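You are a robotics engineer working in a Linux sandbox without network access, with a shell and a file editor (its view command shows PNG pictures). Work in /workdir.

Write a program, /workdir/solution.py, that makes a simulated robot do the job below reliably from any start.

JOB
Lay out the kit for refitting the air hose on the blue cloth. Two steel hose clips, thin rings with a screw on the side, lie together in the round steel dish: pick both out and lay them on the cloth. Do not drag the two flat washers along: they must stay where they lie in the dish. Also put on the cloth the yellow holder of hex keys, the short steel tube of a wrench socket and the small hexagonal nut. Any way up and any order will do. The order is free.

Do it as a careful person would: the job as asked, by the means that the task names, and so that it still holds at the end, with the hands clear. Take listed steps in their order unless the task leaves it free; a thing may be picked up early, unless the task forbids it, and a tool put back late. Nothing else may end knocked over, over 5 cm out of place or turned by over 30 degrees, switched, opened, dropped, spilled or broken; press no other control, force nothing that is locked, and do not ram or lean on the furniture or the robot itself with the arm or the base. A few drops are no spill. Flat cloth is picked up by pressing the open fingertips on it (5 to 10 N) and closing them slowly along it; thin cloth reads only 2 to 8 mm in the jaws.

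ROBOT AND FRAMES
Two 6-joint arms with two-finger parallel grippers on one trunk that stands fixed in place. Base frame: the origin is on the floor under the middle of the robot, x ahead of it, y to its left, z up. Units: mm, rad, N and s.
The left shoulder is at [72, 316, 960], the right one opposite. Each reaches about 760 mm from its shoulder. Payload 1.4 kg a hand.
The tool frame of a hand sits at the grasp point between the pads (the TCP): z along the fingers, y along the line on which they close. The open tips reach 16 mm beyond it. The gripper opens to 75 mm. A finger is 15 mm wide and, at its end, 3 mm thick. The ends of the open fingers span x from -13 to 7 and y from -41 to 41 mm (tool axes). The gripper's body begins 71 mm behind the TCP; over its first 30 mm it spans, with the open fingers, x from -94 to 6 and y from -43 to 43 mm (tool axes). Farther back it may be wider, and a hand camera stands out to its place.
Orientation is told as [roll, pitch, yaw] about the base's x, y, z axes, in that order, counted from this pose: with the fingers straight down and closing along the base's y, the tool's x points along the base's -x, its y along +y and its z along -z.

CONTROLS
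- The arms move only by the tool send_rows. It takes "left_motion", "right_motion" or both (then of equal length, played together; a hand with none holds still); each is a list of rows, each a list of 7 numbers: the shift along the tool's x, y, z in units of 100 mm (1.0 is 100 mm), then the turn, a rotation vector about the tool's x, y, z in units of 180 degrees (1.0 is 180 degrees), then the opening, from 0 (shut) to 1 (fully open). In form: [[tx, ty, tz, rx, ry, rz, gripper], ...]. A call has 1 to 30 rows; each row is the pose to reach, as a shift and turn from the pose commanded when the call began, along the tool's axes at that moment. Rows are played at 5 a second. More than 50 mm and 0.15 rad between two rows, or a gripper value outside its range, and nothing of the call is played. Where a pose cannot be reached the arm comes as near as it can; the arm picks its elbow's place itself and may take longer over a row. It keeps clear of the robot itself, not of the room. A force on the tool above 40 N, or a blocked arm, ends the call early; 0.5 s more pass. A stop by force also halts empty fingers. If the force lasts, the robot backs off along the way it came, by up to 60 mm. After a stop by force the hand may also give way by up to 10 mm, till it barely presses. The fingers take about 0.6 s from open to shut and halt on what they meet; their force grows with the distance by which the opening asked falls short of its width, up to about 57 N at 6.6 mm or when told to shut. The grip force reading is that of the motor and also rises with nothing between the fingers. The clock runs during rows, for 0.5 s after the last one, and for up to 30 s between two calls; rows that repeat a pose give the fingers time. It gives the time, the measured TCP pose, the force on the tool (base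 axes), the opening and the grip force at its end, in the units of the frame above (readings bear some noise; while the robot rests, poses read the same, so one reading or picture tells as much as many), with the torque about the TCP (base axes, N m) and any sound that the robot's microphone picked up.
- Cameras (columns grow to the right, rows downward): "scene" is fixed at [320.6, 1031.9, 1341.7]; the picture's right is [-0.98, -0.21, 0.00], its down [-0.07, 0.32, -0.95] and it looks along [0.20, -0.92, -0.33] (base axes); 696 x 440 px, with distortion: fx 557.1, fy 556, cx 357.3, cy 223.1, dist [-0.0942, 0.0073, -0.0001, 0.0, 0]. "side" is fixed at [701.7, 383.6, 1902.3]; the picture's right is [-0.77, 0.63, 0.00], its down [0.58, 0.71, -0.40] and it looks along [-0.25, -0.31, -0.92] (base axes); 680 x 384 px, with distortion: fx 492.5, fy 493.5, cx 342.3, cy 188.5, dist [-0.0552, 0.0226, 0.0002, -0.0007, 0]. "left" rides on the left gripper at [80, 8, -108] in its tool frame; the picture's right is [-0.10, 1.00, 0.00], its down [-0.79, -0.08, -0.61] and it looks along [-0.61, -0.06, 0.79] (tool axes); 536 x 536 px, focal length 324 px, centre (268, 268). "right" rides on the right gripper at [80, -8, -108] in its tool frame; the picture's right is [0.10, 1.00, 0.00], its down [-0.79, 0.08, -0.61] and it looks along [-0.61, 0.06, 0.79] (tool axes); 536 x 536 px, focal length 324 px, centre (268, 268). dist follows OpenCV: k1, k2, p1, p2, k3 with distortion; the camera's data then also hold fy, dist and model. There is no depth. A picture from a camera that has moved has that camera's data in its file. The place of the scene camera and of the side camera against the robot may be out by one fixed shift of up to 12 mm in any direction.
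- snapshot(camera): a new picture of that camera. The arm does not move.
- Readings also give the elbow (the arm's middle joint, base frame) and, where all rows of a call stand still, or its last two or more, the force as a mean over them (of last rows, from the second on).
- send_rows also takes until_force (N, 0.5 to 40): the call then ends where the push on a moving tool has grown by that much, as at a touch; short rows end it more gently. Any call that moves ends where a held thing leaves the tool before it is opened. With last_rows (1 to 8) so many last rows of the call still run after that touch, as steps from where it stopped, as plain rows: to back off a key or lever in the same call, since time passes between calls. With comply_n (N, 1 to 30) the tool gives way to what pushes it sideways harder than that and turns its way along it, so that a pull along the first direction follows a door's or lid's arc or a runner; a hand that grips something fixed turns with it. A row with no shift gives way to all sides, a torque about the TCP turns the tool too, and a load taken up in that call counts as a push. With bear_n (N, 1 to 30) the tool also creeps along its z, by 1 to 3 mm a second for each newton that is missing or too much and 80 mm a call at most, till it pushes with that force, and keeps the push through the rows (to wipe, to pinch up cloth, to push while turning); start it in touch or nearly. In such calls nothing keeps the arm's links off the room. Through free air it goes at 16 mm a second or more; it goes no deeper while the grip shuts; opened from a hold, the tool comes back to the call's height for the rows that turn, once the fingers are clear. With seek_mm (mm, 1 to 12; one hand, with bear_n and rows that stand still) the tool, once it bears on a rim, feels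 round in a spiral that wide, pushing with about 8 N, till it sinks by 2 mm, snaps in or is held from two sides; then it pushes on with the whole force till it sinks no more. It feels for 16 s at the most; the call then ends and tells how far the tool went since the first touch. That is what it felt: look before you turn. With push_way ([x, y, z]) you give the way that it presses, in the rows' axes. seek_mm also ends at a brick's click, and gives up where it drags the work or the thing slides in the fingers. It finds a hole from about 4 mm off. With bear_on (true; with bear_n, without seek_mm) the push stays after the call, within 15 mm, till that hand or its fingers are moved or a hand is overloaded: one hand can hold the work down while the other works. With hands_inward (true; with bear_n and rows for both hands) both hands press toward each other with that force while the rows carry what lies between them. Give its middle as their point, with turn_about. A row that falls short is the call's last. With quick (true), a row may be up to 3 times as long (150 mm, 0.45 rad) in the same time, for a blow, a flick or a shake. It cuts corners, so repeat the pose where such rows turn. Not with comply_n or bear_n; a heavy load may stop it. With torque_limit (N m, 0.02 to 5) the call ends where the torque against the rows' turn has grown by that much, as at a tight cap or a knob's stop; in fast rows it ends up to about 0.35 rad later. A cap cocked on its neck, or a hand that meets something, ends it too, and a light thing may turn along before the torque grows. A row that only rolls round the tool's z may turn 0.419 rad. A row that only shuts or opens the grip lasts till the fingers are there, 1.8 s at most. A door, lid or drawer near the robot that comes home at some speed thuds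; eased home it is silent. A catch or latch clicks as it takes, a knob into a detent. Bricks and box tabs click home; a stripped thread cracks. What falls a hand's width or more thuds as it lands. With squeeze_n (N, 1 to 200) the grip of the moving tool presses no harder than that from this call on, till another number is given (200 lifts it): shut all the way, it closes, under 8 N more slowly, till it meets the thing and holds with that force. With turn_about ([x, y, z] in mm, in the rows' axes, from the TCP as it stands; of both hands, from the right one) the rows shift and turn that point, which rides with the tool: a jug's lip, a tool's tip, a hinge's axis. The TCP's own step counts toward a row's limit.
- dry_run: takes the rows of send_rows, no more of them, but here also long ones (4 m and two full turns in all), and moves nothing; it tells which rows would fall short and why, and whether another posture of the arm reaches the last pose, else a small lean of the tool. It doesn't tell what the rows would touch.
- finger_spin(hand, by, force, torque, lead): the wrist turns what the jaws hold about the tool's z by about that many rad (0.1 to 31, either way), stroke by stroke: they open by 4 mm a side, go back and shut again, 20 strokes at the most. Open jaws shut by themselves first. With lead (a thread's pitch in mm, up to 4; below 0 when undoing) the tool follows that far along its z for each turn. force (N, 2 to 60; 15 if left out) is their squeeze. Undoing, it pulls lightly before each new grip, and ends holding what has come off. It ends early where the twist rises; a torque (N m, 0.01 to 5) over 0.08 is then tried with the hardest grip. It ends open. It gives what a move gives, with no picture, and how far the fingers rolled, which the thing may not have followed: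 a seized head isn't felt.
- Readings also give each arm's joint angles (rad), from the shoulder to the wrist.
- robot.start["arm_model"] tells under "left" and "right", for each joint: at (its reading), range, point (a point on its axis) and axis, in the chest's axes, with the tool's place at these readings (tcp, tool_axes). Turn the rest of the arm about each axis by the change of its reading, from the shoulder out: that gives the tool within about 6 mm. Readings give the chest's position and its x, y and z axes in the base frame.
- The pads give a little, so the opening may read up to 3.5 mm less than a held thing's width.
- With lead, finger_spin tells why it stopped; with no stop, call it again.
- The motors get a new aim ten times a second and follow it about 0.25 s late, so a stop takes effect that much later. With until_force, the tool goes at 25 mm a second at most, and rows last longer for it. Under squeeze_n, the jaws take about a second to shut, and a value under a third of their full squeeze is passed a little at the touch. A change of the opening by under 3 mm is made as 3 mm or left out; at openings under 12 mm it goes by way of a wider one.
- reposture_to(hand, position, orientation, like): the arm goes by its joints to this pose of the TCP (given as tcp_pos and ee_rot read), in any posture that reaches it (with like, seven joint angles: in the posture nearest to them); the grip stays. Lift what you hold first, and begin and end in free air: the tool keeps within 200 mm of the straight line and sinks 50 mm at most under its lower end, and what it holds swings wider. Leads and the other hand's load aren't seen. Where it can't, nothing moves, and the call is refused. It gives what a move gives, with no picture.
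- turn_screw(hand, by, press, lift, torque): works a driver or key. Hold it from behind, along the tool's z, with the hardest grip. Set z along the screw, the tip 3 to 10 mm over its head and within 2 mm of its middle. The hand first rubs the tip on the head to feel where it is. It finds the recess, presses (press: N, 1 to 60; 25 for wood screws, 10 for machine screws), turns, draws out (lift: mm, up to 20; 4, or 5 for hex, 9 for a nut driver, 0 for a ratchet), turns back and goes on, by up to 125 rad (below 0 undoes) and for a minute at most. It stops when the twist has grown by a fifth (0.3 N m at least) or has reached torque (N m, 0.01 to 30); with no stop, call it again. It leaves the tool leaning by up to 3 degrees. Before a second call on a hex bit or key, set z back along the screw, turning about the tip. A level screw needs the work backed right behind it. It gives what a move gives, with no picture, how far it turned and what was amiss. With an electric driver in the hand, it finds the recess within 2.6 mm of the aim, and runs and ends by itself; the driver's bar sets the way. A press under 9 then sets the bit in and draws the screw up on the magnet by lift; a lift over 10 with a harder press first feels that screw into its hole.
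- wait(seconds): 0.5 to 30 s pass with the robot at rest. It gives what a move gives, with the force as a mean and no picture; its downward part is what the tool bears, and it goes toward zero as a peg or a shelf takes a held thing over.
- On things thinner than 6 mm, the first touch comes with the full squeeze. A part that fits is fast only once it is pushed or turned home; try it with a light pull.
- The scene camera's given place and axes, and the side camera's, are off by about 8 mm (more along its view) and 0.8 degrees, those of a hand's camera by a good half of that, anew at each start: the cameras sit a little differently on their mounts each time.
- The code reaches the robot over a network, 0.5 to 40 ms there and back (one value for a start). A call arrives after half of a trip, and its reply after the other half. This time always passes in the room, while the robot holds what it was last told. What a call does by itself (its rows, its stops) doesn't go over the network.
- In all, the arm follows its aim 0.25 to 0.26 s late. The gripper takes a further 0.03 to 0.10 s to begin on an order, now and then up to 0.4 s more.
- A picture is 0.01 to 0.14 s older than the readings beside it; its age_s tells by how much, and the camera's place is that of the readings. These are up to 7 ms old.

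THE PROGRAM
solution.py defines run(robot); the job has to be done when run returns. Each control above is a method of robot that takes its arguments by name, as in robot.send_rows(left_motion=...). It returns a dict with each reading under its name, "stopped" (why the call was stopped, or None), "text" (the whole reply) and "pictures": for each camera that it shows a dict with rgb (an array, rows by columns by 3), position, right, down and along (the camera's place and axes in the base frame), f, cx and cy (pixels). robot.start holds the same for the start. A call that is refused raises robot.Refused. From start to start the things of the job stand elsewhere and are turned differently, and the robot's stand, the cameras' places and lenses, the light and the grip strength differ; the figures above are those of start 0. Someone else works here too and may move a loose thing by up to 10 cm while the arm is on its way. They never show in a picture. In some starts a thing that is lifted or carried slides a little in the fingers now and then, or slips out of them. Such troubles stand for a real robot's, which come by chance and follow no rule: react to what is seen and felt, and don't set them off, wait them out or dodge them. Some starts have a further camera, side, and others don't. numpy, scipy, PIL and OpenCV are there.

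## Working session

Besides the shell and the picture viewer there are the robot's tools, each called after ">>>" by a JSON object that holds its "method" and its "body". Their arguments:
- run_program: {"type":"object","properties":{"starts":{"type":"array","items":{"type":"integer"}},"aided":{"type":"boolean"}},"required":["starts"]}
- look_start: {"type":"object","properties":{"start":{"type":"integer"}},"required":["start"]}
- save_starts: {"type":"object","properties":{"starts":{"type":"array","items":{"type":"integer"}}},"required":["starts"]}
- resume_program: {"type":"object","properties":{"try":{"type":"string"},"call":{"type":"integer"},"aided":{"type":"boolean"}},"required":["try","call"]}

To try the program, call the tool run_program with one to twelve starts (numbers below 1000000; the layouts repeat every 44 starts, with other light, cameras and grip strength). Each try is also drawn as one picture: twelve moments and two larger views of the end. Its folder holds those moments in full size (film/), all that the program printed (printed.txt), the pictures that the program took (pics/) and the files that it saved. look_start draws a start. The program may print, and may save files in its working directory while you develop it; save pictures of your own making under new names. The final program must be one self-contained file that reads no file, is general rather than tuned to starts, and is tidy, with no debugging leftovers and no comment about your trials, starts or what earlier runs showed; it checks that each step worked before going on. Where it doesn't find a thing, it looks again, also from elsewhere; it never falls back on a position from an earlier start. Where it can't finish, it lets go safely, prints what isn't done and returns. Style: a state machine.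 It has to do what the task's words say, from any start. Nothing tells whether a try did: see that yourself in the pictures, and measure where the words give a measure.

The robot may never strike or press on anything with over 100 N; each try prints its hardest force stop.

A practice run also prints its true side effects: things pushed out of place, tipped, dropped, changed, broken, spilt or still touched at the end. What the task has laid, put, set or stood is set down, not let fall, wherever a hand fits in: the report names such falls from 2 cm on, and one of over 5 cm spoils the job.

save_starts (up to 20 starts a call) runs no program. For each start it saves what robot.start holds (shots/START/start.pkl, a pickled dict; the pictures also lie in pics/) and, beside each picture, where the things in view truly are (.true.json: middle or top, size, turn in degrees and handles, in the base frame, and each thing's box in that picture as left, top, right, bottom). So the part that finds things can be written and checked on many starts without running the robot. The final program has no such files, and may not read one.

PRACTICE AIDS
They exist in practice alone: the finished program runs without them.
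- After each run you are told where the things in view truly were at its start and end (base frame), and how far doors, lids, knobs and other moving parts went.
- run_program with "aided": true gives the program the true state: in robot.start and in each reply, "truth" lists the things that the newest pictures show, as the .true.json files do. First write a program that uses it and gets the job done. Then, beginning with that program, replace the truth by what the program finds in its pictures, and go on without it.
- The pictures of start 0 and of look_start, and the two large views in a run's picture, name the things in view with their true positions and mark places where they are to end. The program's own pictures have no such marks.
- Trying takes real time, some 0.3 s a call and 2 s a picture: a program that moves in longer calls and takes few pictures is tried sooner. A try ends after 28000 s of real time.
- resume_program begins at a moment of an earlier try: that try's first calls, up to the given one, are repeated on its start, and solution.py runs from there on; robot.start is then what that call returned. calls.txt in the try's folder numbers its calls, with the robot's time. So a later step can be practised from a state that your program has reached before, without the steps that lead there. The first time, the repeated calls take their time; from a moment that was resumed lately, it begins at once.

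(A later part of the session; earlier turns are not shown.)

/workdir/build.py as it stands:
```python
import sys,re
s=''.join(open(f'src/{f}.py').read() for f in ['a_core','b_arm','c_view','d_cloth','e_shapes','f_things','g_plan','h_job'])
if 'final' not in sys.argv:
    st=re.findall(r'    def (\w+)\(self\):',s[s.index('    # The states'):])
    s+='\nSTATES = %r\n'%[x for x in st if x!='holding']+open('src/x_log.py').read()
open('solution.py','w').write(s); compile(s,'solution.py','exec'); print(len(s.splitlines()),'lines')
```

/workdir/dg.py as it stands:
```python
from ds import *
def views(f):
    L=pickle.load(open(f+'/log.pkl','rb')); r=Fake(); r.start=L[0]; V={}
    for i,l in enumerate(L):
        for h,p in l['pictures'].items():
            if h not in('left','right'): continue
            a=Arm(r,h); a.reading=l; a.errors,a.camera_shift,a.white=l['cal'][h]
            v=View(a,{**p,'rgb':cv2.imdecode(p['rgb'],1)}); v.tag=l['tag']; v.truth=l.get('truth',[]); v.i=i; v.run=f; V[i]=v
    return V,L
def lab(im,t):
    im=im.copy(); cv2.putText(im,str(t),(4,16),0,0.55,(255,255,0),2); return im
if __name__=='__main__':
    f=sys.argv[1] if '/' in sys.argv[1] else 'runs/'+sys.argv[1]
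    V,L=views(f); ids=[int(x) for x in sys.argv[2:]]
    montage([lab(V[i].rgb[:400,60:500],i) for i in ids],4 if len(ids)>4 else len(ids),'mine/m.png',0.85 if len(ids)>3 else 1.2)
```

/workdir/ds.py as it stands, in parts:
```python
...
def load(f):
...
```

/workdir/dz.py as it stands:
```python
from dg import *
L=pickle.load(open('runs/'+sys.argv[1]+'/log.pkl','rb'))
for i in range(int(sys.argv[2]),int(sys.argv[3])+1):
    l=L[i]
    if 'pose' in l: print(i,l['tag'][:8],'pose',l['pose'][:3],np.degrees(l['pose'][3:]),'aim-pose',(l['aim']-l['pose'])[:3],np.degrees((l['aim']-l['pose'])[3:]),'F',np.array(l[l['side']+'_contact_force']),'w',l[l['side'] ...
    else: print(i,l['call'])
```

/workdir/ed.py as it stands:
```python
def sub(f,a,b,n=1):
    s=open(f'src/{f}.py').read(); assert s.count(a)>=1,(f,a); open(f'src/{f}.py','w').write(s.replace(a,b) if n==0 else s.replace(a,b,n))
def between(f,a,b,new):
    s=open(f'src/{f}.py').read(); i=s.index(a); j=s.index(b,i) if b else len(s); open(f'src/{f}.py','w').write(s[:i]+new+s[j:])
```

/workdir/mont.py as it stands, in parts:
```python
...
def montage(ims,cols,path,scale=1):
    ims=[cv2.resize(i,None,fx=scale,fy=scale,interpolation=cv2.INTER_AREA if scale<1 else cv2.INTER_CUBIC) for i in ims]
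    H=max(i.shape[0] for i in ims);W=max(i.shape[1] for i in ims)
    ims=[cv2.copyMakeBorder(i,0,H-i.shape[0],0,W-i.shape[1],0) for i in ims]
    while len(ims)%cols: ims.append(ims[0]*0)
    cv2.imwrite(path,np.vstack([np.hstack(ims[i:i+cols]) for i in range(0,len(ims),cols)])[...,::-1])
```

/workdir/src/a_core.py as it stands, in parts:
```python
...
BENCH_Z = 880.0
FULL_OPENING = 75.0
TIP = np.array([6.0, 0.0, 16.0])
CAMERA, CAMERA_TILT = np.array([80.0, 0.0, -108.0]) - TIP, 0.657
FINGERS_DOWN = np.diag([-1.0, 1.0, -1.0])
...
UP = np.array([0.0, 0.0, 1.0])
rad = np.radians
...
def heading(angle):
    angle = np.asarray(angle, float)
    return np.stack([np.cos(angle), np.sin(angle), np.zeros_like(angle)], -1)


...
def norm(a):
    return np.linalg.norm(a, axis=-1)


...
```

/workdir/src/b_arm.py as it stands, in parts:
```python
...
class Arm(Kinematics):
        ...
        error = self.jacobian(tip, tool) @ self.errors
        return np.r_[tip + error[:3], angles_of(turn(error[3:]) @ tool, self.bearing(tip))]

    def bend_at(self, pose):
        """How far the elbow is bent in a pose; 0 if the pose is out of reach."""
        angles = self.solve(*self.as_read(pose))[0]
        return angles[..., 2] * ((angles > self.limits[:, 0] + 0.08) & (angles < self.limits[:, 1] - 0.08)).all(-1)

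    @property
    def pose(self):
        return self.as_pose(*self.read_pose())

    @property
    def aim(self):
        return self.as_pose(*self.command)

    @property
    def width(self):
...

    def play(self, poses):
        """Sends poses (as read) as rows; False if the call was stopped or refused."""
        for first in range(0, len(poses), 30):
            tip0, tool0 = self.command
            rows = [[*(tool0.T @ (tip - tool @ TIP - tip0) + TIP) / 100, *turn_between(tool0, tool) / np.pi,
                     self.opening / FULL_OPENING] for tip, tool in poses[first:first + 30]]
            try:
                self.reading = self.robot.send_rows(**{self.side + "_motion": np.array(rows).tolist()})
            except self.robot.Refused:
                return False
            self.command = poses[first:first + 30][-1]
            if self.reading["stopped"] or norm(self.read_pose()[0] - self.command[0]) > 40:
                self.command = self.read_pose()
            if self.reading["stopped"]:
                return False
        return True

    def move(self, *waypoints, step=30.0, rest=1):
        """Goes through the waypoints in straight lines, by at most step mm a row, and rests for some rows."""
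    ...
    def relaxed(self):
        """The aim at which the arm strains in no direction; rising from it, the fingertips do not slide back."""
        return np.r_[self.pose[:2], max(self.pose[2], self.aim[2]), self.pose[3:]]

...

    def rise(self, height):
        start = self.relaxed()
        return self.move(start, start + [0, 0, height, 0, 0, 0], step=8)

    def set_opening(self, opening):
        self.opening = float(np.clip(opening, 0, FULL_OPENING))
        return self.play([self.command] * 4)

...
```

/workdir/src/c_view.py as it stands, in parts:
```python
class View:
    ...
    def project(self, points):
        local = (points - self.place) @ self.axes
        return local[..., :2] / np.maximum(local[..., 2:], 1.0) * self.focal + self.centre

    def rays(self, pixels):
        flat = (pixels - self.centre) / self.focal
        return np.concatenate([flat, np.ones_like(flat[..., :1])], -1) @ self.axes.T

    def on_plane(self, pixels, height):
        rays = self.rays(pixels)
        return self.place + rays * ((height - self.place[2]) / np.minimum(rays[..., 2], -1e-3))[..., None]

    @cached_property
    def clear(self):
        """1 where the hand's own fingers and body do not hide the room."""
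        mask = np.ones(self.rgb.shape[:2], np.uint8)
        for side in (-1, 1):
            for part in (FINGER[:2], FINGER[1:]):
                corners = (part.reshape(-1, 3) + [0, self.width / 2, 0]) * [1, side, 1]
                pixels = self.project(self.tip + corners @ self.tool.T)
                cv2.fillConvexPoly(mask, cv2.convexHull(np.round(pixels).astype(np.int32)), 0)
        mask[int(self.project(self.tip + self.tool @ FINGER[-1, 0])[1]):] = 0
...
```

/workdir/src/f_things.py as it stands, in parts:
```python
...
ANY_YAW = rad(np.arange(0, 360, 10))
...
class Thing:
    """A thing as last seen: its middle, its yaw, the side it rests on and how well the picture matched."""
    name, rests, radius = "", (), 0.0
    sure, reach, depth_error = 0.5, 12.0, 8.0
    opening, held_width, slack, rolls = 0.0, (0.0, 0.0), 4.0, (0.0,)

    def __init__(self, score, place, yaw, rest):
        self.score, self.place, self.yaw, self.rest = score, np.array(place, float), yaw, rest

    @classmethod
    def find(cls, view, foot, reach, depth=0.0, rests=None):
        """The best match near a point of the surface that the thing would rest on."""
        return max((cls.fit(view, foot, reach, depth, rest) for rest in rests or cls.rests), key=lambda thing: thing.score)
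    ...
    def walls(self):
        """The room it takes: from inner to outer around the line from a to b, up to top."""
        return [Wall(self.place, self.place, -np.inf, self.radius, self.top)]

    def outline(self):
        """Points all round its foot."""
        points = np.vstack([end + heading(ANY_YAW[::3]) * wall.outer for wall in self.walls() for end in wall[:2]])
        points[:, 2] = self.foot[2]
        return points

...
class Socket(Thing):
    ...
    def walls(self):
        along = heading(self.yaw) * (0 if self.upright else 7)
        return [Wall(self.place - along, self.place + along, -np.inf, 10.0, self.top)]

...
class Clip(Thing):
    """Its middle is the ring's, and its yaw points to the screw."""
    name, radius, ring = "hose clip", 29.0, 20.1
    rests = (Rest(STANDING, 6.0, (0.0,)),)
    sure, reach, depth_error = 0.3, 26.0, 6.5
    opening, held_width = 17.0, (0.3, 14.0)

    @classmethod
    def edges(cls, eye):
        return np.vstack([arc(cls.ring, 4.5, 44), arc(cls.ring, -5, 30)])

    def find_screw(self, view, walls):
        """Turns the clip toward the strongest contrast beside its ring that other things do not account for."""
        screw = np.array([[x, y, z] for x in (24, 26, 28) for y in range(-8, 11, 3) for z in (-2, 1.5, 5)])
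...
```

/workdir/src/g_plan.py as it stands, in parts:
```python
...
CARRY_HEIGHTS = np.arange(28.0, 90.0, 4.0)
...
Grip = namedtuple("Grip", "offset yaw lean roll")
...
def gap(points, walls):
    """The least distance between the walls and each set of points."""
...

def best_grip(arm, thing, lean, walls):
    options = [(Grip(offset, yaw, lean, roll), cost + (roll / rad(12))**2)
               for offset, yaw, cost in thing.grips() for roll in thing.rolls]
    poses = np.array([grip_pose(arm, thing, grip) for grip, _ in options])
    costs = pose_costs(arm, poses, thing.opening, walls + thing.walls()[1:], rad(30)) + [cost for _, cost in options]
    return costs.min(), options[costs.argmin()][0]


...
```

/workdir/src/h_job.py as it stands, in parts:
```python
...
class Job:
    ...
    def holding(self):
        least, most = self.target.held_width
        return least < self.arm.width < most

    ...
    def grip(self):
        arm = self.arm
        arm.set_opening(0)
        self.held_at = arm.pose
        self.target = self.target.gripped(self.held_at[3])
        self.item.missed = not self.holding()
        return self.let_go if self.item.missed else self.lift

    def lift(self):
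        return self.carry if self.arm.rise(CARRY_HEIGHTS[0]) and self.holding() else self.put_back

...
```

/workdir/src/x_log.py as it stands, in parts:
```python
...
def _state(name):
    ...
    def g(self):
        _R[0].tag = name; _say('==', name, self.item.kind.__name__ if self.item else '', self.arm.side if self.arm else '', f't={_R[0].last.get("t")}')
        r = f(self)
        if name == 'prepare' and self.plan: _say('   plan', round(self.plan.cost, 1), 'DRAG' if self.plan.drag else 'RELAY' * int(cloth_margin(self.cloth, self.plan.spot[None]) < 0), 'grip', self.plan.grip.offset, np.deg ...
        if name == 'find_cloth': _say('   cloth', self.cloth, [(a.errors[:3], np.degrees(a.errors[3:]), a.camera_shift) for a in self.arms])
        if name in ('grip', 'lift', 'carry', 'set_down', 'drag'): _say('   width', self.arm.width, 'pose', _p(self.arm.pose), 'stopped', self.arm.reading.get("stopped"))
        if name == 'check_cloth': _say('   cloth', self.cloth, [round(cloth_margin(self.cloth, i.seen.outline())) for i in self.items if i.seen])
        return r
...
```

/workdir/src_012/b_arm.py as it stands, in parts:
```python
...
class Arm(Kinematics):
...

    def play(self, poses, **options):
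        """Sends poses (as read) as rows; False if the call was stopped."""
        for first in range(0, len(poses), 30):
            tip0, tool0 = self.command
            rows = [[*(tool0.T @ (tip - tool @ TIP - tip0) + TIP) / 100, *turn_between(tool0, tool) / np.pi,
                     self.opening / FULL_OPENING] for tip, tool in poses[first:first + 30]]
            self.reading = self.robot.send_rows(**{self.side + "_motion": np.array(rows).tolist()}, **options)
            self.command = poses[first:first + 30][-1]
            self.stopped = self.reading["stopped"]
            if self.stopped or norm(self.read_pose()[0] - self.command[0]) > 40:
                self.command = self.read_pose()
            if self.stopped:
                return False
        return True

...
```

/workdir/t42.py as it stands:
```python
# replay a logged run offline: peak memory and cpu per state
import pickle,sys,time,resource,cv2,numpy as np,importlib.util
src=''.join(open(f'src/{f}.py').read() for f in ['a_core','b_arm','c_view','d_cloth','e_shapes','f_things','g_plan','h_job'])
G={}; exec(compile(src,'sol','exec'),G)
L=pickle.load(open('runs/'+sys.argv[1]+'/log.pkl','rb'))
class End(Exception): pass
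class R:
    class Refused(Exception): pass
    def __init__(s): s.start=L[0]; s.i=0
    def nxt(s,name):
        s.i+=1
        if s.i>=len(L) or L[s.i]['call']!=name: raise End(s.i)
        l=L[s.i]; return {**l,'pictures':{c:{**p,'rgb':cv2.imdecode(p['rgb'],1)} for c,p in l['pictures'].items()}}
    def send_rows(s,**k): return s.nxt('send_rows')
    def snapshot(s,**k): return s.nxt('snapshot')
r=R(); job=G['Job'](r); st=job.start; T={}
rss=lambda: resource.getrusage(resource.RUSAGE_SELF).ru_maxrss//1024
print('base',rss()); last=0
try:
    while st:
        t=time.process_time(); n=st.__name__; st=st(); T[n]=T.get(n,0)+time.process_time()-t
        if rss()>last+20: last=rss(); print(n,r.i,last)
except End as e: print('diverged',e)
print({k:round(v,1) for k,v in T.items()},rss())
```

```bash
cd /workdir; python3 - <<'E'
import pickle,numpy as np
L=pickle.load(open('runs/014_start16/log.pkl','rb'))
last=None
for i,l in enumerate(L):
    t=[(x['name'][:6],np.round(x['centre'],1).tolist(),x.get('yaw')) for x in l.get('truth',[]) if x['name'] in('washer','hose clip')]
    if t and l['call']=='snapshot' and 160<i<310 and t!=last: print(i,l['tag'],t); last=t
E
grep -n -E '^\[(16[3-9]|1[7-9][0-9]|20[0-9])\]' runs/014_start16/trace.txt | cut -c1-170 | grep -v sightings; python3 dz.py 014_start16 170 200 | cut -c1-170; grep -E '^\[(13[4-9]|14[0-9]|15[0-9])\]' runs/014_start16/trace.txt | cut -c1-170 | grep -v sightings
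```

```text
161 check_cloth [('hose c', [549.0, 31.0, 900.0], -92.0), ('hose c', [598.0, -97.0, 887.0], -88.0), ('washer', [590.0, 50.0, 895.0], -90.0), ('washer', [510.0, 40.0, 895.0], -90.0)]
209 check_cloth [('hose c', [548.0, -151.0, 887.0], -76.0), ('hose c', [598.0, -97.0, 887.0], -88.0), ('washer', [590.0, 50.0, 895.0], -90.0), ('washer', [502.0, 46.0, 895.0], -59.0)]
254 check_cloth [('hose c', [548.0, -150.0, 887.0], -76.0), ('hose c', [598.0, -97.0, 887.0], -88.0), ('washer', [590.0, 50.0, 895.0], -90.0), ('washer', [502.0, 46.0, 895.0], -59.0)]
117:[164]    dish True Dish s0.69 [551.6  52.3 880. ] y0
118:[164]    recognise True Clip s0.54 [554.4  33.3 894. ] y140
119:[164] == choose Clip left t=363.0
120:[165] == prepare Clip right t=368.5
122:[167]    dish True Dish s0.45 [551.6  49.7 883.4] y0
123:[167]    recognise True Clip s0.40 [554.   29.1 897.4] y180
124:[167]    plan 10.6  grip [-6.5 17.9  0. ] [20. 41.  0.] spot [ 545.3 -138.5  882.    48.4   41.     0. ]
125:[167] == approach Clip right t=373.2
126:[169]    track True Clip s0.46 [555.6  29.1 897.4] y0 miss [ 37.6   0.6 -85.6]
127:[169] == hover Clip right t=375.5
128:[171]    track True Clip s0.45 [556.2  27.6 896.7] y0 miss [  2.9  -2.4 -49.6]
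129:[171] == descend Clip right t=378.0
130:[185]    feel True at [ 0.6  0.2 -1.2]
131:[185]    after touch miss [ 1.4 -0.1  0. ]
132:[185] == grip Clip right t=391.7
133:[186]    width 3.4 pose [548.7  45.5 899.5  20.   41.1   0.1] stopped None
134:[186] == lift Clip right t=393.5
135:[187]    width 3.5 pose [546.7  44.8 923.7  19.9  40.8  -0.1] stopped None
136:[187] == carry Clip right t=395.6
137:[188]    width 3.5 pose [ 546.6 -137.8  911.3   48.    40.4   -0.1] stopped None
138:[188] == set_down Clip right t=400.9
139:[200]    feel True at [ 2.8  0.5 -1.4]
140:[204]    eased [ 547.1 -138.2  885.6   48.    41.4   -0.7]
141:[204]    width 3.5 pose [ 547.1 -138.2  885.6   48.    41.4   -0.7] stopped None
142:[204] == let_go Clip right t=416.7
143:[207] == check_cloth Clip right t=422.2
144:[209]    recognise True Holder s0.36 [ 621.3 -197.3  882. ] y190
145:[209]    recognise True Clip s0.58 [607.4 -97.7 882. ] y190
146:[209]    cloth [ 607.  -150.1    0.1] [31, 27, -86, -247]
147:[209] == choose Clip right t=424.7
148:[209] == search Clip right t=424.7
170 hover pose [545.4  46.5 948.8] [19.8 41.1 -0.1] aim-pose [ 2.9  0.3 -3.9] [ 0.2 -0.1  0.1] F [-1.4  0.1  0.5] w 17.0 
171 snapshot
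172 descend pose [549.6  47.5 948.6] [19.7 41.8  0.1] aim-pose [ 0.8 -1.5 -9.7] [ 0.3 -0.8 -0.1] F [4.4 4.7 3.8] w 17.0 
173 descend pose [548.6  46.5 936.8] [19.7 41.2 -0.1] aim-pose [ 1.8 -0.5 -3.9] [ 0.3 -0.2  0.1] F [1.8 1.4 2. ] w 17.0 
174 descend pose [548.8  46.  928.9] [19.7 40.9 -0.2] aim-pose [ 1.8 -0.8 -2. ] [0.3 0.1 0.2] F [1.5 1.8 2. ] w 17.0 
175 descend pose [548.8  45.5 920.6] [19.7 40.7 -0.3] aim-pose [ 2.  -0.8  0.3] [0.3 0.3 0.3] F [2.7 2.3 0.4] w 17.0 
176 descend pose [549.2  45.1 912.3] [19.7 40.6 -0.4] aim-pose [ 1.6 -0.5  2.6] [0.3 0.4 0.4] F [2.7 2.  1.5] w 17.0 
177 descend pose [549.9  45.3 908.5] [19.6 40.8 -0.3] aim-pose [ 0.8 -0.7  2.1] [0.4 0.2 0.3] F [3.1 2.5 1.3] w 17.0 
178 descend pose [549.6  45.  904.5] [19.7 40.6 -0.4] aim-pose [ 0.5 -0.4  2.9] [0.3 0.4 0.4] F [4.  2.  1.1] w 17.0 
179 descend pose [548.9  44.8 900.4] [19.7 40.5 -0.4] aim-pose [ 0.8 -0.   4.6] [0.3 0.5 0.4] F [4.2 4.1 1.5] w 17.0 
180 descend pose [549.6  45.  899.4] [19.7 40.7 -0.3] aim-pose [0.1 0.  3. ] [0.3 0.3 0.3] F [9.7 6.9 1.6] w 17.0 
181 descend pose [549.6  45.2 898.1] [19.6 40.8 -0.3] aim-pose [-0.3 -0.1  1.9] [0.4 0.2 0.3] F [7.  5.4 1.7] w 17.0 
182 descend pose [549.9  45.8 897.8] [19.7 41.1 -0.2] aim-pose [-1.  -0.7 -0.4] [ 0.3 -0.1  0.2] F [6.3 5.1 1.7] w 17.0 
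183 descend pose [550.2  45.8 897.9] [19.7 41.4 -0.1] aim-pose [-1.8 -1.  -2.9] [ 0.3 -0.4  0.1] F [5.6 5.2 2. ] w 17.0 
184 descend pose [550.7  46.  897.7] [19.7 41.8  0. ] aim-pose [-2.3 -1.1 -5.3] [ 0.4 -0.8  0. ] F [1.3 2.2 2.9] w 17.0 
185 descend pose [549.5  45.4 898. ] [19.7 41.4 -0. ] aim-pose [-1.2 -0.6  0.5] [ 0.3 -0.4  0. ] F [-4.7 -3.1 -3.4] w 17.0 
186 grip pose [548.7  45.5 899.5] [20.  41.1  0.1] aim-pose [-0.3 -0.7 -1. ] [ 0.1 -0.1 -0.1] F [-4.2 -2.8 -0.2] w 3.4 
187 lift pose [546.7  44.8 923.7] [19.9 40.8 -0.1] aim-pose [1.9 0.7 3.8] [0.1 0.3 0.2] F [-4.1 -2.1 -2.1] w 3.5 
188 carry pose [ 546.6 -137.8  911.3] [48.  40.4 -0.1] aim-pose [-1.3 -0.7  6.6] [0.4 0.6 0.1] F [ 5.5  0.9 -1.3] w 3.5 
189 set_down pose [ 544.  -138.4  905.7] [47.9 40.   0.2] aim-pose [ 0.6 -0.6  6.1] [ 0.5  1.  -0.2] F [5.1 1.8 0.7] w 3.5 
190 set_down pose [ 544.8 -138.5  903.7] [48.  40.2  0. ] aim-pose [ 0.6 -0.5  2.2] [ 0.4  0.8 -0. ] F [1.8 1.4 0.9] w 3.5 
191 set_down pose [ 546.2 -138.1  902.4] [48.  40.6 -0.2] aim-pose [-0.9 -1.  -2.4] [0.4 0.4 0.2] F [-0.9 -0.3  1. ] w 3.5 
192 set_down pose [ 546.4 -138.3  898.9] [48.  40.8 -0.3] aim-pose [-1.  -0.8 -4.4] [0.4 0.3 0.3] F [2.  0.6 1.4] w 3.5 
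193 set_down pose [ 545.1 -138.7  893.9] [48.  40.9 -0.3] aim-pose [-0.4 -0.5 -3.7] [0.4 0.1 0.3] F [1.8 1.1 1.6] w 3.5 
194 set_down pose [ 545.4 -138.7  892.9] [48.  40.9 -0.4] aim-pose [-0.5 -0.4 -5.3] [0.4 0.2 0.4] F [0.5 0.8 1.1] w 3.5 
195 set_down pose [ 545.7 -138.7  892.2] [48.  41.  -0.4] aim-pose [-0.9 -0.3 -7.1] [0.4 0.  0.4] F [-0.3  0.   1.3] w 3.5 
196 set_down pose [ 545.7 -139.4  888.6] [48.  41.  -0.4] aim-pose [-0.8  0.4 -6. ] [0.4 0.  0.4] F [2.  0.9 1.4] w 3.5 
197 set_down pose [ 546.2 -138.8  886.6] [48.  41.  -0.4] aim-pose [-1.5  0.4 -6.5] [0.3 0.  0.4] F [-0.5 -0.1  1.2] w 3.5 
198 set_down pose [ 546.5 -138.6  885. ] [48.1 41.2 -0.6] aim-pose [-2.3  0.3 -7.3] [ 0.3 -0.2  0.6] F [ 1.  -1.1  1.6] w 3.5 
199 set_down pose [ 548.1 -137.7  884.4] [48.  41.6 -0.9] aim-pose [-4.7 -0.6 -9.2] [ 0.4 -0.6  0.9] F [2.4 0.6 2.7] w 3.5 
200 set_down pose [ 548.1 -138.   884.6] [48.  41.6 -0.9] aim-pose [-4.7 -0.2 -6.9] [ 0.4 -0.6  0.9] F [1.1 0.  1.7] w 3.5 
[134]    recognise True Clip s0.53 [608.1 -97.3 882. ] y190
[134] == choose Clip right t=322.5
[134] == prepare Clip right t=322.5
[136]    dish True Dish s0.46 [554.2  49.7 883.2] y0
[136]    recognise True Clip s0.43 [556.3  27.8 897.2] y190
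[136]    plan 9.7  grip [-6.5 17.9  0. ] [20. 41.  0.] spot [ 545.7 -139.2  882.    48.3   41.     0. ]
[136] == approach Clip right t=325.4
[138]    track True Clip s0.44 [556.1  29.4 897.2] y0 miss [ 36.8   3.5 -91.3]
[138] == hover Clip right t=327.5
[140]    track True Clip s0.45 [557.3  26.7 896.5] y0 miss [  4.1  -3.3 -49.7]
[140] == descend Clip right t=330.0
[154]    feel True at [ 2.1  0.7 -1.3]
[154]    after touch miss [-0.2 -0.1  0. ]
[154] == grip Clip right t=343.1
[155]    width 3.4 pose [552.3  45.2 897.8  19.9  41.8  -0. ] stopped None
[155] == lift Clip right t=344.8
[156]    STOP stopped in row 6 (right hand): the held thing left the tool; the commanded pose is now the measured one
[156]    width 0.0 pose [552.1  46.  926.6  19.8  42.   -0. ] stopped stopped in row 6 (right hand): the held thing left the tool; the commanded pose is now the measured 
[156] == put_back Clip right t=347.1
[156] == let_go Clip right t=347.1
[159] == check_cloth Clip right t=352.2
```

```bash
cd /workdir; cat > t43.py <<'E'
import pickle,glob,sys,numpy as np
# per clip pick: spin of the clip in the fingers, washers' shift and turn
for f in sorted(sum([glob.glob('runs/'+a+'/log.pkl') for a in sys.argv[1:]],[])):
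    L=pickle.load(open(f,'rb')); out=[]; known=None; pend=None; last_pose=None
    for i,l in enumerate(L):
        T=l.get('truth',[]); C=[t for t in T if t['name']=='hose clip']; W=[t for t in T if t['name']=='washer']
        if l['tag']=='grip' and l.get('target',[''])[0]=='Clip' and 'pose' in l and known: pend=[l['pose'],None,known,i]
        if l['tag'] in('set_down','put_back') and pend and 'pose' in l: pend[1]=l['pose']
        if l['call']=='snapshot' and len(C)==2 and len(W)==2:
            if pend and l['tag']!='grip':
                C0,W0=pend[2]; k=int(np.argmax([np.linalg.norm(np.subtract(a['centre'],b['centre'])) for a,b in zip(C,C0)]))
                spin=(C[k]['yaw']-C0[k]['yaw']-(np.degrees(pend[1][3]-pend[0][3]) if pend[1] is not None else 0)+180)%360-180
                out.append(f"c{k} y{np.degrees(pend[0][3]):.0f} spin {spin:.0f} w"+','.join(f"{np.linalg.norm(np.subtract(a['centre'],b['centre'])):.0f}/{a['yaw']-b['yaw']:.0f}" for a,b in zip(W,W0))); pend=None
            known=(C,W)
    print(f[5:-8],' | '.join(out))
E
python3 t43.py '012_*' '013_*' '014_*'; python3 - <<'E'
import sys; sys.path.insert(0,'/workdir')
from dg import *
V,L=views('runs/014_start16')
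def crop(i,p,r=60):
    v=V[i]; c=v.project(np.array(p,float)).astype(int); im=v.rgb[max(c[1]-r,0):c[1]+r,max(c[0]-r,0):c[0]+r]; return lab(cv2.resize(im,(420,420),interpolation=cv2.INTER_CUBIC),i)
montage([crop(167,[535,35,898]),crop(171,[535,35,898],85),crop(max(V),[535,35,898])],3,'mine/m.png',1.0)
E
```

```text
012_start0 c1 y10 spin -2 w0/0,0/0 | c0 y-0 spin -1 w0/0,3/0
012_start11 c0 y-10 spin 0 w0/0,1/0 | c1 y10 spin -16 w0/0,0/0 | c1 y30 spin 4 w0/0,1/0
012_start2 c1 y20 spin -1 w0/0,0/0 | c0 y10 spin -6 w0/0,1/0
012_start24 c1 y20 spin 1 w0/0,0/0 | c0 y10 spin -8 w0/0,0/0
012_start25 c1 y10 spin 10 w0/0,0/0 | c0 y-20 spin -1 w0/0,3/2
012_start4 c1 y20 spin 3 w0/0,0/0 | c0 y30 spin -6 w0/0,2/-1
013_start11 c1 y10 spin -3 w0/0,0/0 | c0 y-10 spin -8 w0/0,1/0
013_start12 c1 y10 spin -2 w0/0,0/0 | c0 y0 spin 3 w0/0,5/-1
013_start17 c1 y20 spin -5 w0/0,0/0 | c0 y20 spin 1 w0/0,2/-1
013_start24 c1 y10 spin 3 w0/0,0/0 | c0 y0 spin -2 w0/0,0/0
013_start25 c1 y11 spin 14 w0/0,0/0 | c0 y-10 spin -7 w0/0,1/0 | c0 y70 spin 2 w0/0,0/0
013_start26 c0 y-10 spin 5 w0/0,5/-2 | c1 y10 spin 12 w0/0,0/0
013_start39 c1 y10 spin 10 w0/0,0/0 | c0 y-50 spin 4 w3/0,2/1
013_start7 c1 y10 spin 1 w0/0,0/0 | c0 y-10 spin 0 w0/0,0/0 | c0 y-70 spin -1 w0/0,0/0
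014_start11 c1 y10 spin 1 w0/0,0/0 | c0 y0 spin 5 w0/0,0/0
014_start13 c1 y20 spin 2 w0/0,0/0 | c0 y10 spin 8 w0/0,0/0
014_start14 c1 y10 spin 1 w0/0,0/0 | c0 y-10 spin -7 w0/0,0/0 | c0 y-50 spin 5 w0/0,0/0
014_start16 c1 y20 spin 1 w0/0,0/0 | c0 y20 spin -2 w0/0,0/0 | c0 y20 spin -12 w0/0,10/31
014_start19 c0 y0 spin 2 w0/0,1/0 | c1 y-10 spin -12 w0/0,0/0
014_start21 c0 y-0 spin 10 w0/0,0/0 | c1 y40 spin 4 w0/0,0/0
014_start30 c1 y10 spin -0 w0/0,0/0 | c0 y-0 spin 3 w0/0,0/0
014_start37 c1 y20 spin 3 w0/0,0/0 | c0 y29 spin -7 w0/0,0/0
```

View /workdir/mine/m.png

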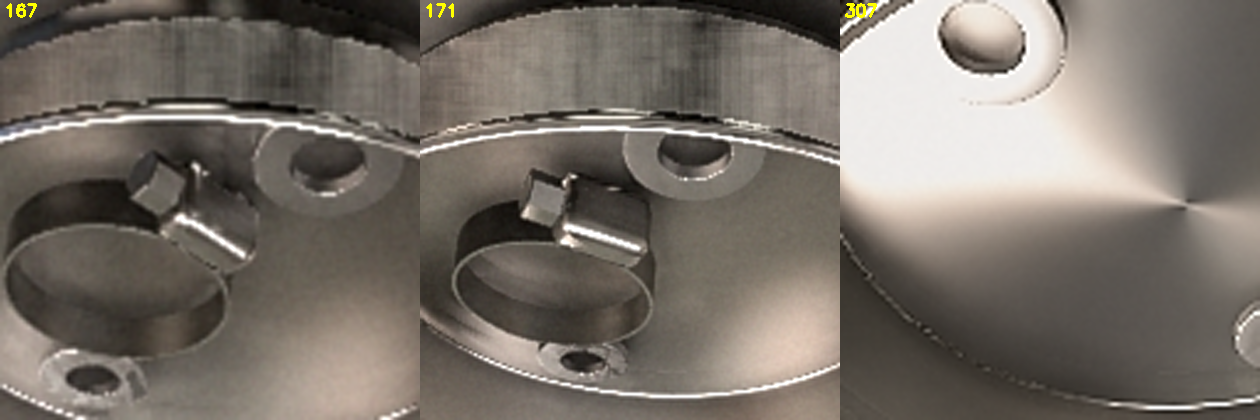

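```bash
cd /workdir; cp -r src src_014; python3 - <<'E'
from ed import *
sub('c_view','''    @cached_property
    def hues(self):''','''    @property
    def hues(self):''')
sub('a_core','FULL_OPENING = 75.0\n','FULL_OPENING = 75.0\nGENTLE_SQUEEZE, FULL_SQUEEZE = 4.0, 200.0\n')
sub('b_arm','def play(self, poses):','def play(self, poses, **options):')
sub('b_arm','''np.array(rows).tolist()})''','''np.array(rows).tolist()}, **options)''')
sub('b_arm','''    def rise(self, height):
        start = self.relaxed()
        return self.move(start, start + [0, 0, height, 0, 0, 0], step=8)
''','''    def rise(self, height, aside=np.zeros(3)):
        start = self.relaxed()
        return self.move(start, *(start + np.r_[aside + UP * z, 0, 0, 0] for z in (norm(aside), height)), step=8)

    def shut(self):
        """Closes the fingers slowly, so that nothing is flicked away, and then takes a firm hold."""
        self.opening = 0.0
        for squeeze in (GENTLE_SQUEEZE, FULL_SQUEEZE):
            self.play([self.command] * 5, squeeze_n=squeeze)
''')
sub('f_things','''    opening, held_width, slack, rolls = 0.0, (0.0, 0.0), 4.0, (0.0,)''','''    opening, held_width, slack, nudge, rolls = 0.0, (0.0, 0.0), 4.0, 0.0, (0.0,)''')
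sub('f_things','''    opening, held_width = 17.0, (0.3, 14.0)''','''    opening, held_width, nudge = 17.0, (0.3, 14.0), 2.5''')
sub('g_plan','''def best_grip(arm, thing, lean, walls):
    options = [(Grip(offset, yaw, lean, roll), cost + (roll / rad(12))**2)''','''def way_out(thing, walls):
    """A small shift that takes the thing away from its nearest neighbours."""
    ways = heading(ANY_YAW)
    return thing.nudge * ways[gap(thing.outline() + 5 * ways[:, None], walls).argmax()]


def best_grip(arm, thing, lean, walls):
    """The fingers are set off a little, so that in closing they draw the thing away from its neighbours."""
    aside = way_out(thing, walls)
    options = [(Grip(offset + aside, yaw, lean, roll), cost + (roll / rad(12))**2)''')
sub('h_job','''        arm.set_opening(0)
''','''        arm.shut()
''')
sub('h_job','''        return self.carry if self.arm.rise(CARRY_HEIGHTS[0]) and self.holding() else self.put_back''','''        aside = 1.6 * way_out(self.item.seen, self.walls(self.item))
        return self.carry if self.arm.rise(CARRY_HEIGHTS[0], aside) and self.holding() else self.put_back''')
sub('x_log',"'grip', self.plan.grip.offset,","'out', way_out(self.item.seen, self.walls(self.item)), 'grip', self.plan.grip.offset,")
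E
python3 build.py; python3 t42.py 014_start21
```

```text
1379 lines
base 118
start 4 118
find_cloth 38 182
find_dish 41 286
diverged 85
{'start': 0.0, 'find_cloth': 2.3, 'find_dish': 8.9, 'choose': 1.2, 'search': 8.8, 'prepare': 0.9, 'approach': 0.1, 'hover': 0.1, 'descend': 0.0, 'grip': 0.0, 'lift': 0.0, 'carry': 0.2, 'set_down': 0.0, 'let_go': 0.0} 293
```

>>> {"method": "run_program", "body": {"starts": [32,29,16,6,9,15], "aided": true}}

```text
start 32: the program ran to its end; ended at 361 s after 303 calls; force stops 0; side effects: none; picture: runs/015_start32/film.png
truly, at the start (base frame, mm): hose clip middle [550.0, -20.0, 900.0], turned -90.0 degrees; shop cloth middle [600.0, -200.0, 881.0], its own corners [[491.0, -112.0, 881.0], [513.0, -309.0, 881.0], [710.0, -289.0, 883.0], [689.0, -90.0, 881.0]], 100% lying open; hose clip middle [550.0, 22.0, 900.0], turned -90.0 degrees; nut middle [480.0, 109.0, 884.0], turned 95.0 degrees; socket middle [420.0, -24.0, 894.0], turned -25.0 degrees; hex key set middle [639.0, -391.0, 894.0], turned -96.0 degrees; washer middle [590.0, 0.0, 895.0], turned -90.0 degrees; washer middle [510.0, -10.0, 895.0], turned -90.0 degrees; steel parts dish middle [550.0, 0.0, 901.0], turned -90.0 degrees; data key middle [681.0, 300.0, 907.0], slid to -0.0 (shut 0.0, open 2.0); erase key middle [711.0, 283.0, 907.0], slid to -0.0 (shut 0.0, open 2.0); read key middle [711.0, 317.0, 907.0], slid to -0.0 (shut 0.0, open 2.0); fault code reader middle [723.0, 300.0, 891.0], turned -90.0 degrees
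truly, at the end (base frame, mm): hose clip middle [629.0, -185.0, 887.0], turned -82.0 degrees; shop cloth middle [601.0, -200.0, 881.0], its own corners [[495.0, -111.0, 881.0], [512.0, -309.0, 881.0], [710.0, -289.0, 883.0], [690.0, -91.0, 881.0]], 100% lying open; hose clip middle [562.0, -158.0, 887.0], turned -86.0 degrees; nut middle [617.0, -129.0, 885.0], turned 76.0 degrees; socket middle [534.0, -207.0, 895.0], turned -109.0 degrees; hex key set middle [590.0, -253.0, 895.0], turned 4.0 degrees; washer middle [590.0, 0.0, 895.0], turned -90.0 degrees; washer middle [510.0, -10.0, 895.0], turned -90.0 degrees; cross-head screwdriver middle [642.0, -568.0, 893.0], turned -82.0 degrees
truly, parts that move: data key slides from 0 (shut) to 2 (open) mm: -0 at the start, -0 to -0 on the way, -0 at the end; erase key slides from 0 (shut) to 2 (open) mm: -0 at the start, -0 to -0 on the way, -0 at the end; read key slides from 0 (shut) to 2 (open) mm: -0 at the start, -0 to -0 on the way, -0 at the end

start 29: the program ran to its end; ended at 542 s after 428 calls; force stops 0; side effects: hose clip was let fall 3 cm into its place; picture: runs/015_start29/film.png
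truly, at the start (base frame, mm): hose clip middle [550.0, -20.0, 900.0], turned -90.0 degrees; shop cloth middle [600.0, -200.0, 881.0], its own corners [[491.0, -112.0, 881.0], [513.0, -309.0, 881.0], [710.0, -289.0, 883.0], [689.0, -90.0, 881.0]], 100% lying open; hose clip middle [550.0, 22.0, 900.0], turned -90.0 degrees; nut middle [339.0, 59.0, 884.0], turned 123.0 degrees; socket middle [420.0, -144.0, 894.0], turned -47.0 degrees; hex key set middle [591.0, -409.0, 894.0], turned 78.0 degrees; washer middle [590.0, 0.0, 895.0], turned -90.0 degrees; washer middle [510.0, -10.0, 895.0], turned -90.0 degrees; steel parts dish middle [550.0, 0.0, 901.0], turned -90.0 degrees; data key middle [681.0, 300.0, 907.0], slid to -0.0 (shut 0.0, open 2.0); erase key middle [711.0, 283.0, 907.0], slid to -0.0 (shut 0.0, open 2.0); read key middle [711.0, 317.0, 907.0], slid to -0.0 (shut 0.0, open 2.0); fault code reader middle [723.0, 300.0, 891.0], turned -90.0 degrees
truly, at the end (base frame, mm): hose clip middle [574.0, -37.0, 913.0], turned -165.0 degrees; shop cloth middle [601.0, -200.0, 881.0], its own corners [[493.0, -111.0, 881.0], [512.0, -309.0, 881.0], [710.0, -289.0, 883.0], [690.0, -91.0, 881.0]], 100% lying open; hose clip middle [568.0, -155.0, 887.0], turned -72.0 degrees; nut middle [520.0, -140.0, 885.0], turned 49.0 degrees; socket middle [527.0, -196.0, 895.0], turned -47.0 degrees; hex key set middle [587.0, -252.0, 895.0], turned -175.0 degrees; washer middle [590.0, 0.0, 895.0], turned -90.0 degrees; washer middle [510.0, -10.0, 895.0], turned -90.0 degrees; cross-head screwdriver middle [642.0, -568.0, 893.0], turned -82.0 degrees
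truly, parts that move: data key slides from 0 (shut) to 2 (open) mm: -0 at the start, -0 to -0 on the way, -0 at the end; erase key slides from 0 (shut) to 2 (open) mm: -0 at the start, -0 to -0 on the way, -0 at the end; read key slides from 0 (shut) to 2 (open) mm: -0 at the start, -0 to -0 on the way, -0 at the end
Not done: a washer is not seen where it lay in the dish.
Not done: a hose clip was not found.

start 16: the program ran to its end; ended at 339 s after 281 calls; force stops 0; side effects: none; picture: runs/015_start16/film.png
truly, at the start (base frame, mm): hose clip middle [550.0, 30.0, 900.0], turned -90.0 degrees; shop cloth middle [600.0, -150.0, 881.0], its own corners [[491.0, -62.0, 881.0], [513.0, -259.0, 881.0], [710.0, -239.0, 883.0], [689.0, -40.0, 881.0]], 100% lying open; hose clip middle [550.0, 72.0, 900.0], turned -90.0 degrees; nut middle [360.0, 160.0, 884.0], turned 109.0 degrees; socket middle [423.0, -156.0, 894.0], turned -98.0 degrees; hex key set middle [667.0, -320.0, 894.0], turned 158.0 degrees; washer middle [590.0, 50.0, 895.0], turned -90.0 degrees; washer middle [510.0, 40.0, 895.0], turned -90.0 degrees; steel parts dish middle [550.0, 50.0, 901.0], turned -90.0 degrees; data key middle [681.0, 350.0, 907.0], slid to -0.0 (shut 0.0, open 2.0); erase key middle [711.0, 333.0, 907.0], slid to -0.0 (shut 0.0, open 2.0); fault code reader middle [723.0, 350.0, 891.0], turned -90.0 degrees; read key middle [711.0, 367.0, 907.0], slid to -0.0 (shut 0.0, open 2.0)
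truly, at the end (base frame, mm): hose clip middle [623.0, -134.0, 887.0], turned -78.0 degrees; shop cloth middle [601.0, -150.0, 881.0], its own corners [[492.0, -62.0, 881.0], [513.0, -258.0, 881.0], [710.0, -238.0, 883.0], [690.0, -40.0, 881.0]], 100% lying open; hose clip middle [560.0, -99.0, 887.0], turned -119.0 degrees; nut middle [538.0, -226.0, 885.0], turned 68.0 degrees; socket middle [537.0, -154.0, 895.0], turned -104.0 degrees; hex key set middle [613.0, -198.0, 895.0], turned -170.0 degrees; washer middle [590.0, 50.0, 895.0], turned -90.0 degrees; washer middle [510.0, 40.0, 895.0], turned -90.0 degrees; cross-head screwdriver middle [642.0, -518.0, 893.0], turned -82.0 degrees
truly, parts that move: data key slides from 0 (shut) to 2 (open) mm: -0 at the start, -0 to -0 on the way, -0 at the end; erase key slides from 0 (shut) to 2 (open) mm: -0 at the start, -0 to -0 on the way, -0 at the end; read key slides from 0 (shut) to 2 (open) mm: -0 at the start, -0 to -0 on the way, -0 at the end

start 6: the program ran to its end; ended at 416 s after 356 calls; force stops 0; side effects: none; picture: runs/015_start6/film.png
truly, at the start (base frame, mm): hose clip middle [550.0, 280.0, 900.0], turned -90.0 degrees; shop cloth middle [600.0, 100.0, 881.0], its own corners [[491.0, 188.0, 881.0], [513.0, -9.0, 881.0], [710.0, 11.0, 883.0], [689.0, 210.0, 881.0]], 100% lying open; hose clip middle [550.0, 322.0, 900.0], turned -90.0 degrees; nut middle [399.0, 185.0, 884.0], turned -122.0 degrees; socket middle [427.0, 89.0, 894.0], turned 112.0 degrees; hex key set middle [506.0, -118.0, 894.0], turned 48.0 degrees; washer middle [590.0, 300.0, 895.0], turned -90.0 degrees; washer middle [510.0, 290.0, 895.0], turned -90.0 degrees; cross-head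 screwdriver middle [642.0, -268.0, 893.0], turned -82.0 degrees; steel parts dish middle [550.0, 300.0, 901.0], turned -90.0 degrees; lid middle [530.0, -220.0, 537.0], turned -80.0 degrees; data key middle [681.0, 600.0, 907.0], slid to -0.0 (shut 0.0, open 2.0); torch middle [720.0, -280.0, 902.0], turned -78.0 degrees; erase key middle [711.0, 583.0, 907.0], slid to -0.0 (shut 0.0, open 2.0)
truly, at the end (base frame, mm): hose clip middle [559.0, 34.0, 887.0], turned -99.0 degrees; shop cloth middle [601.0, 100.0, 881.0], its own corners [[495.0, 189.0, 881.0], [512.0, -8.0, 881.0], [709.0, 11.0, 883.0], [690.0, 209.0, 881.0]], 100% lying open; hose clip middle [624.0, 149.0, 887.0], turned -89.0 degrees; nut middle [585.0, 175.0, 885.0], turned -163.0 degrees; socket middle [526.0, 69.0, 895.0], turned 115.0 degrees; hex key set middle [564.0, 116.0, 895.0], turned -35.0 degrees; washer middle [590.0, 300.0, 895.0], turned -90.0 degrees; washer middle [510.0, 290.0, 895.0], turned -90.0 degrees; steel parts dish middle [550.0, 300.0, 901.0], turned -90.0 degrees; data key middle [681.0, 600.0, 907.0], slid to -0.0 (shut 0.0, open 2.0)
truly, parts that move: data key slides from 0 (shut) to 2 (open) mm: -0 at the start, -0 to -0 on the way, -0 at the end; erase key slides from 0 (shut) to 2 (open) mm: -0 at the start, -0 to -0 on the way, -0 at the end; read key slides from 0 (shut) to 2 (open) mm: -0 at the start, -0 to -0 on the way, -0 at the end

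start 9: the program ran to its end; ended at 341 s after 288 calls; force stops 0; side effects: none; picture: runs/015_start9/film.png
truly, at the start (base frame, mm): hose clip middle [550.0, -20.0, 900.0], turned -90.0 degrees; shop cloth middle [600.0, -200.0, 881.0], its own corners [[491.0, -112.0, 881.0], [513.0, -309.0, 881.0], [710.0, -289.0, 883.0], [689.0, -90.0, 881.0]], 100% lying open; hose clip middle [550.0, 22.0, 900.0], turned -90.0 degrees; nut middle [431.0, -73.0, 884.0], turned -31.0 degrees; socket middle [447.0, -162.0, 894.0], turned -127.0 degrees; hex key set middle [556.0, -429.0, 894.0], turned 53.0 degrees; washer middle [590.0, 0.0, 895.0], turned -90.0 degrees; washer middle [510.0, -10.0, 895.0], turned -90.0 degrees; steel parts dish middle [550.0, 0.0, 901.0], turned -90.0 degrees; data key middle [681.0, 300.0, 907.0], slid to -0.0 (shut 0.0, open 2.0); erase key middle [711.0, 283.0, 907.0], slid to -0.0 (shut 0.0, open 2.0); read key middle [711.0, 317.0, 907.0], slid to -0.0 (shut 0.0, open 2.0); fault code reader middle [723.0, 300.0, 891.0], turned -90.0 degrees
truly, at the end (base frame, mm): hose clip middle [629.0, -164.0, 887.0], turned -94.0 degrees; shop cloth middle [601.0, -200.0, 881.0], its own corners [[494.0, -111.0, 881.0], [512.0, -309.0, 881.0], [710.0, -288.0, 883.0], [691.0, -91.0, 881.0]], 100% lying open; hose clip middle [559.0, -150.0, 887.0], turned -88.0 degrees; nut middle [522.0, -130.0, 885.0], turned -84.0 degrees; socket middle [535.0, -208.0, 895.0], turned 163.0 degrees; hex key set middle [592.0, -250.0, 895.0], turned 8.0 degrees; washer middle [590.0, 0.0, 895.0], turned -90.0 degrees; washer middle [506.0, -8.0, 895.0], turned -92.0 degrees; cross-head screwdriver middle [642.0, -568.0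, 893.0], turned -82.0 degrees
truly, parts that move: data key slides from 0 (shut) to 2 (open) mm: -0 at the start, -0 to -0 on the way, -0 at the end; erase key slides from 0 (shut) to 2 (open) mm: -0 at the start, -0 to -0 on the way, -0 at the end; read key slides from 0 (shut) to 2 (open) mm: -0 at the start, -0 to -0 on the way, -0 at the end
Not done: a washer is not seen where it lay in the dish.

start 15: the program ran to its end; ended at 364 s after 326 calls; force stops 0; side effects: none; picture: runs/015_start15/film.png
truly, at the start (base frame, mm): hose clip middle [550.0, -20.0, 900.0], turned -90.0 degrees; shop cloth middle [600.0, -200.0, 881.0], its own corners [[491.0, -112.0, 881.0], [513.0, -309.0, 881.0], [710.0, -289.0, 883.0], [689.0, -90.0, 881.0]], 100% lying open; hose clip middle [550.0, 22.0, 900.0], turned -90.0 degrees; nut middle [414.0, 28.0, 884.0], turned 170.0 degrees; socket middle [388.0, -182.0, 894.0], turned 152.0 degrees; hex key set middle [460.0, -411.0, 894.0], turned 31.0 degrees; washer middle [590.0, 0.0, 895.0], turned -90.0 degrees; washer middle [510.0, -10.0, 895.0], turned -90.0 degrees; steel parts dish middle [550.0, 0.0, 901.0], turned -90.0 degrees; data key middle [681.0, 300.0, 907.0], slid to -0.0 (shut 0.0, open 2.0); erase key middle [711.0, 283.0, 907.0], slid to -0.0 (shut 0.0, open 2.0); read key middle [711.0, 317.0, 907.0], slid to -0.0 (shut 0.0, open 2.0); fault code reader middle [723.0, 300.0, 891.0], turned -90.0 degrees
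truly, at the end (base frame, mm): hose clip middle [629.0, -196.0, 887.0], turned -81.0 degrees; shop cloth middle [604.0, -200.0, 881.0], its own corners [[494.0, -114.0, 881.0], [518.0, -311.0, 881.0], [715.0, -287.0, 883.0], [691.0, -89.0, 881.0]], 100% lying open; hose clip middle [575.0, -152.0, 887.0], turned -90.0 degrees; nut middle [524.0, -132.0, 885.0], turned 96.0 degrees; socket middle [526.0, -187.0, 895.0], turned 134.0 degrees; hex key set middle [585.0, -252.0, 895.0], turned 6.0 degrees; washer middle [590.0, 0.0, 895.0], turned -90.0 degrees; washer middle [510.0, -10.0, 895.0], turned -90.0 degrees; cross-head screwdriver middle [642.0, -568.0, 893.0], turned -82.0 degrees
truly, parts that move: data key slides from 0 (shut) to 2 (open) mm: -0 at the start, -0 to -0 on the way, -0 at the end; erase key slides from 0 (shut) to 2 (open) mm: -0 at the start, -0 to -0 on the way, -0 at the end; read key slides from 0 (shut) to 2 (open) mm: -0 at the start, -0 to -0 on the way, -0 at the end
```

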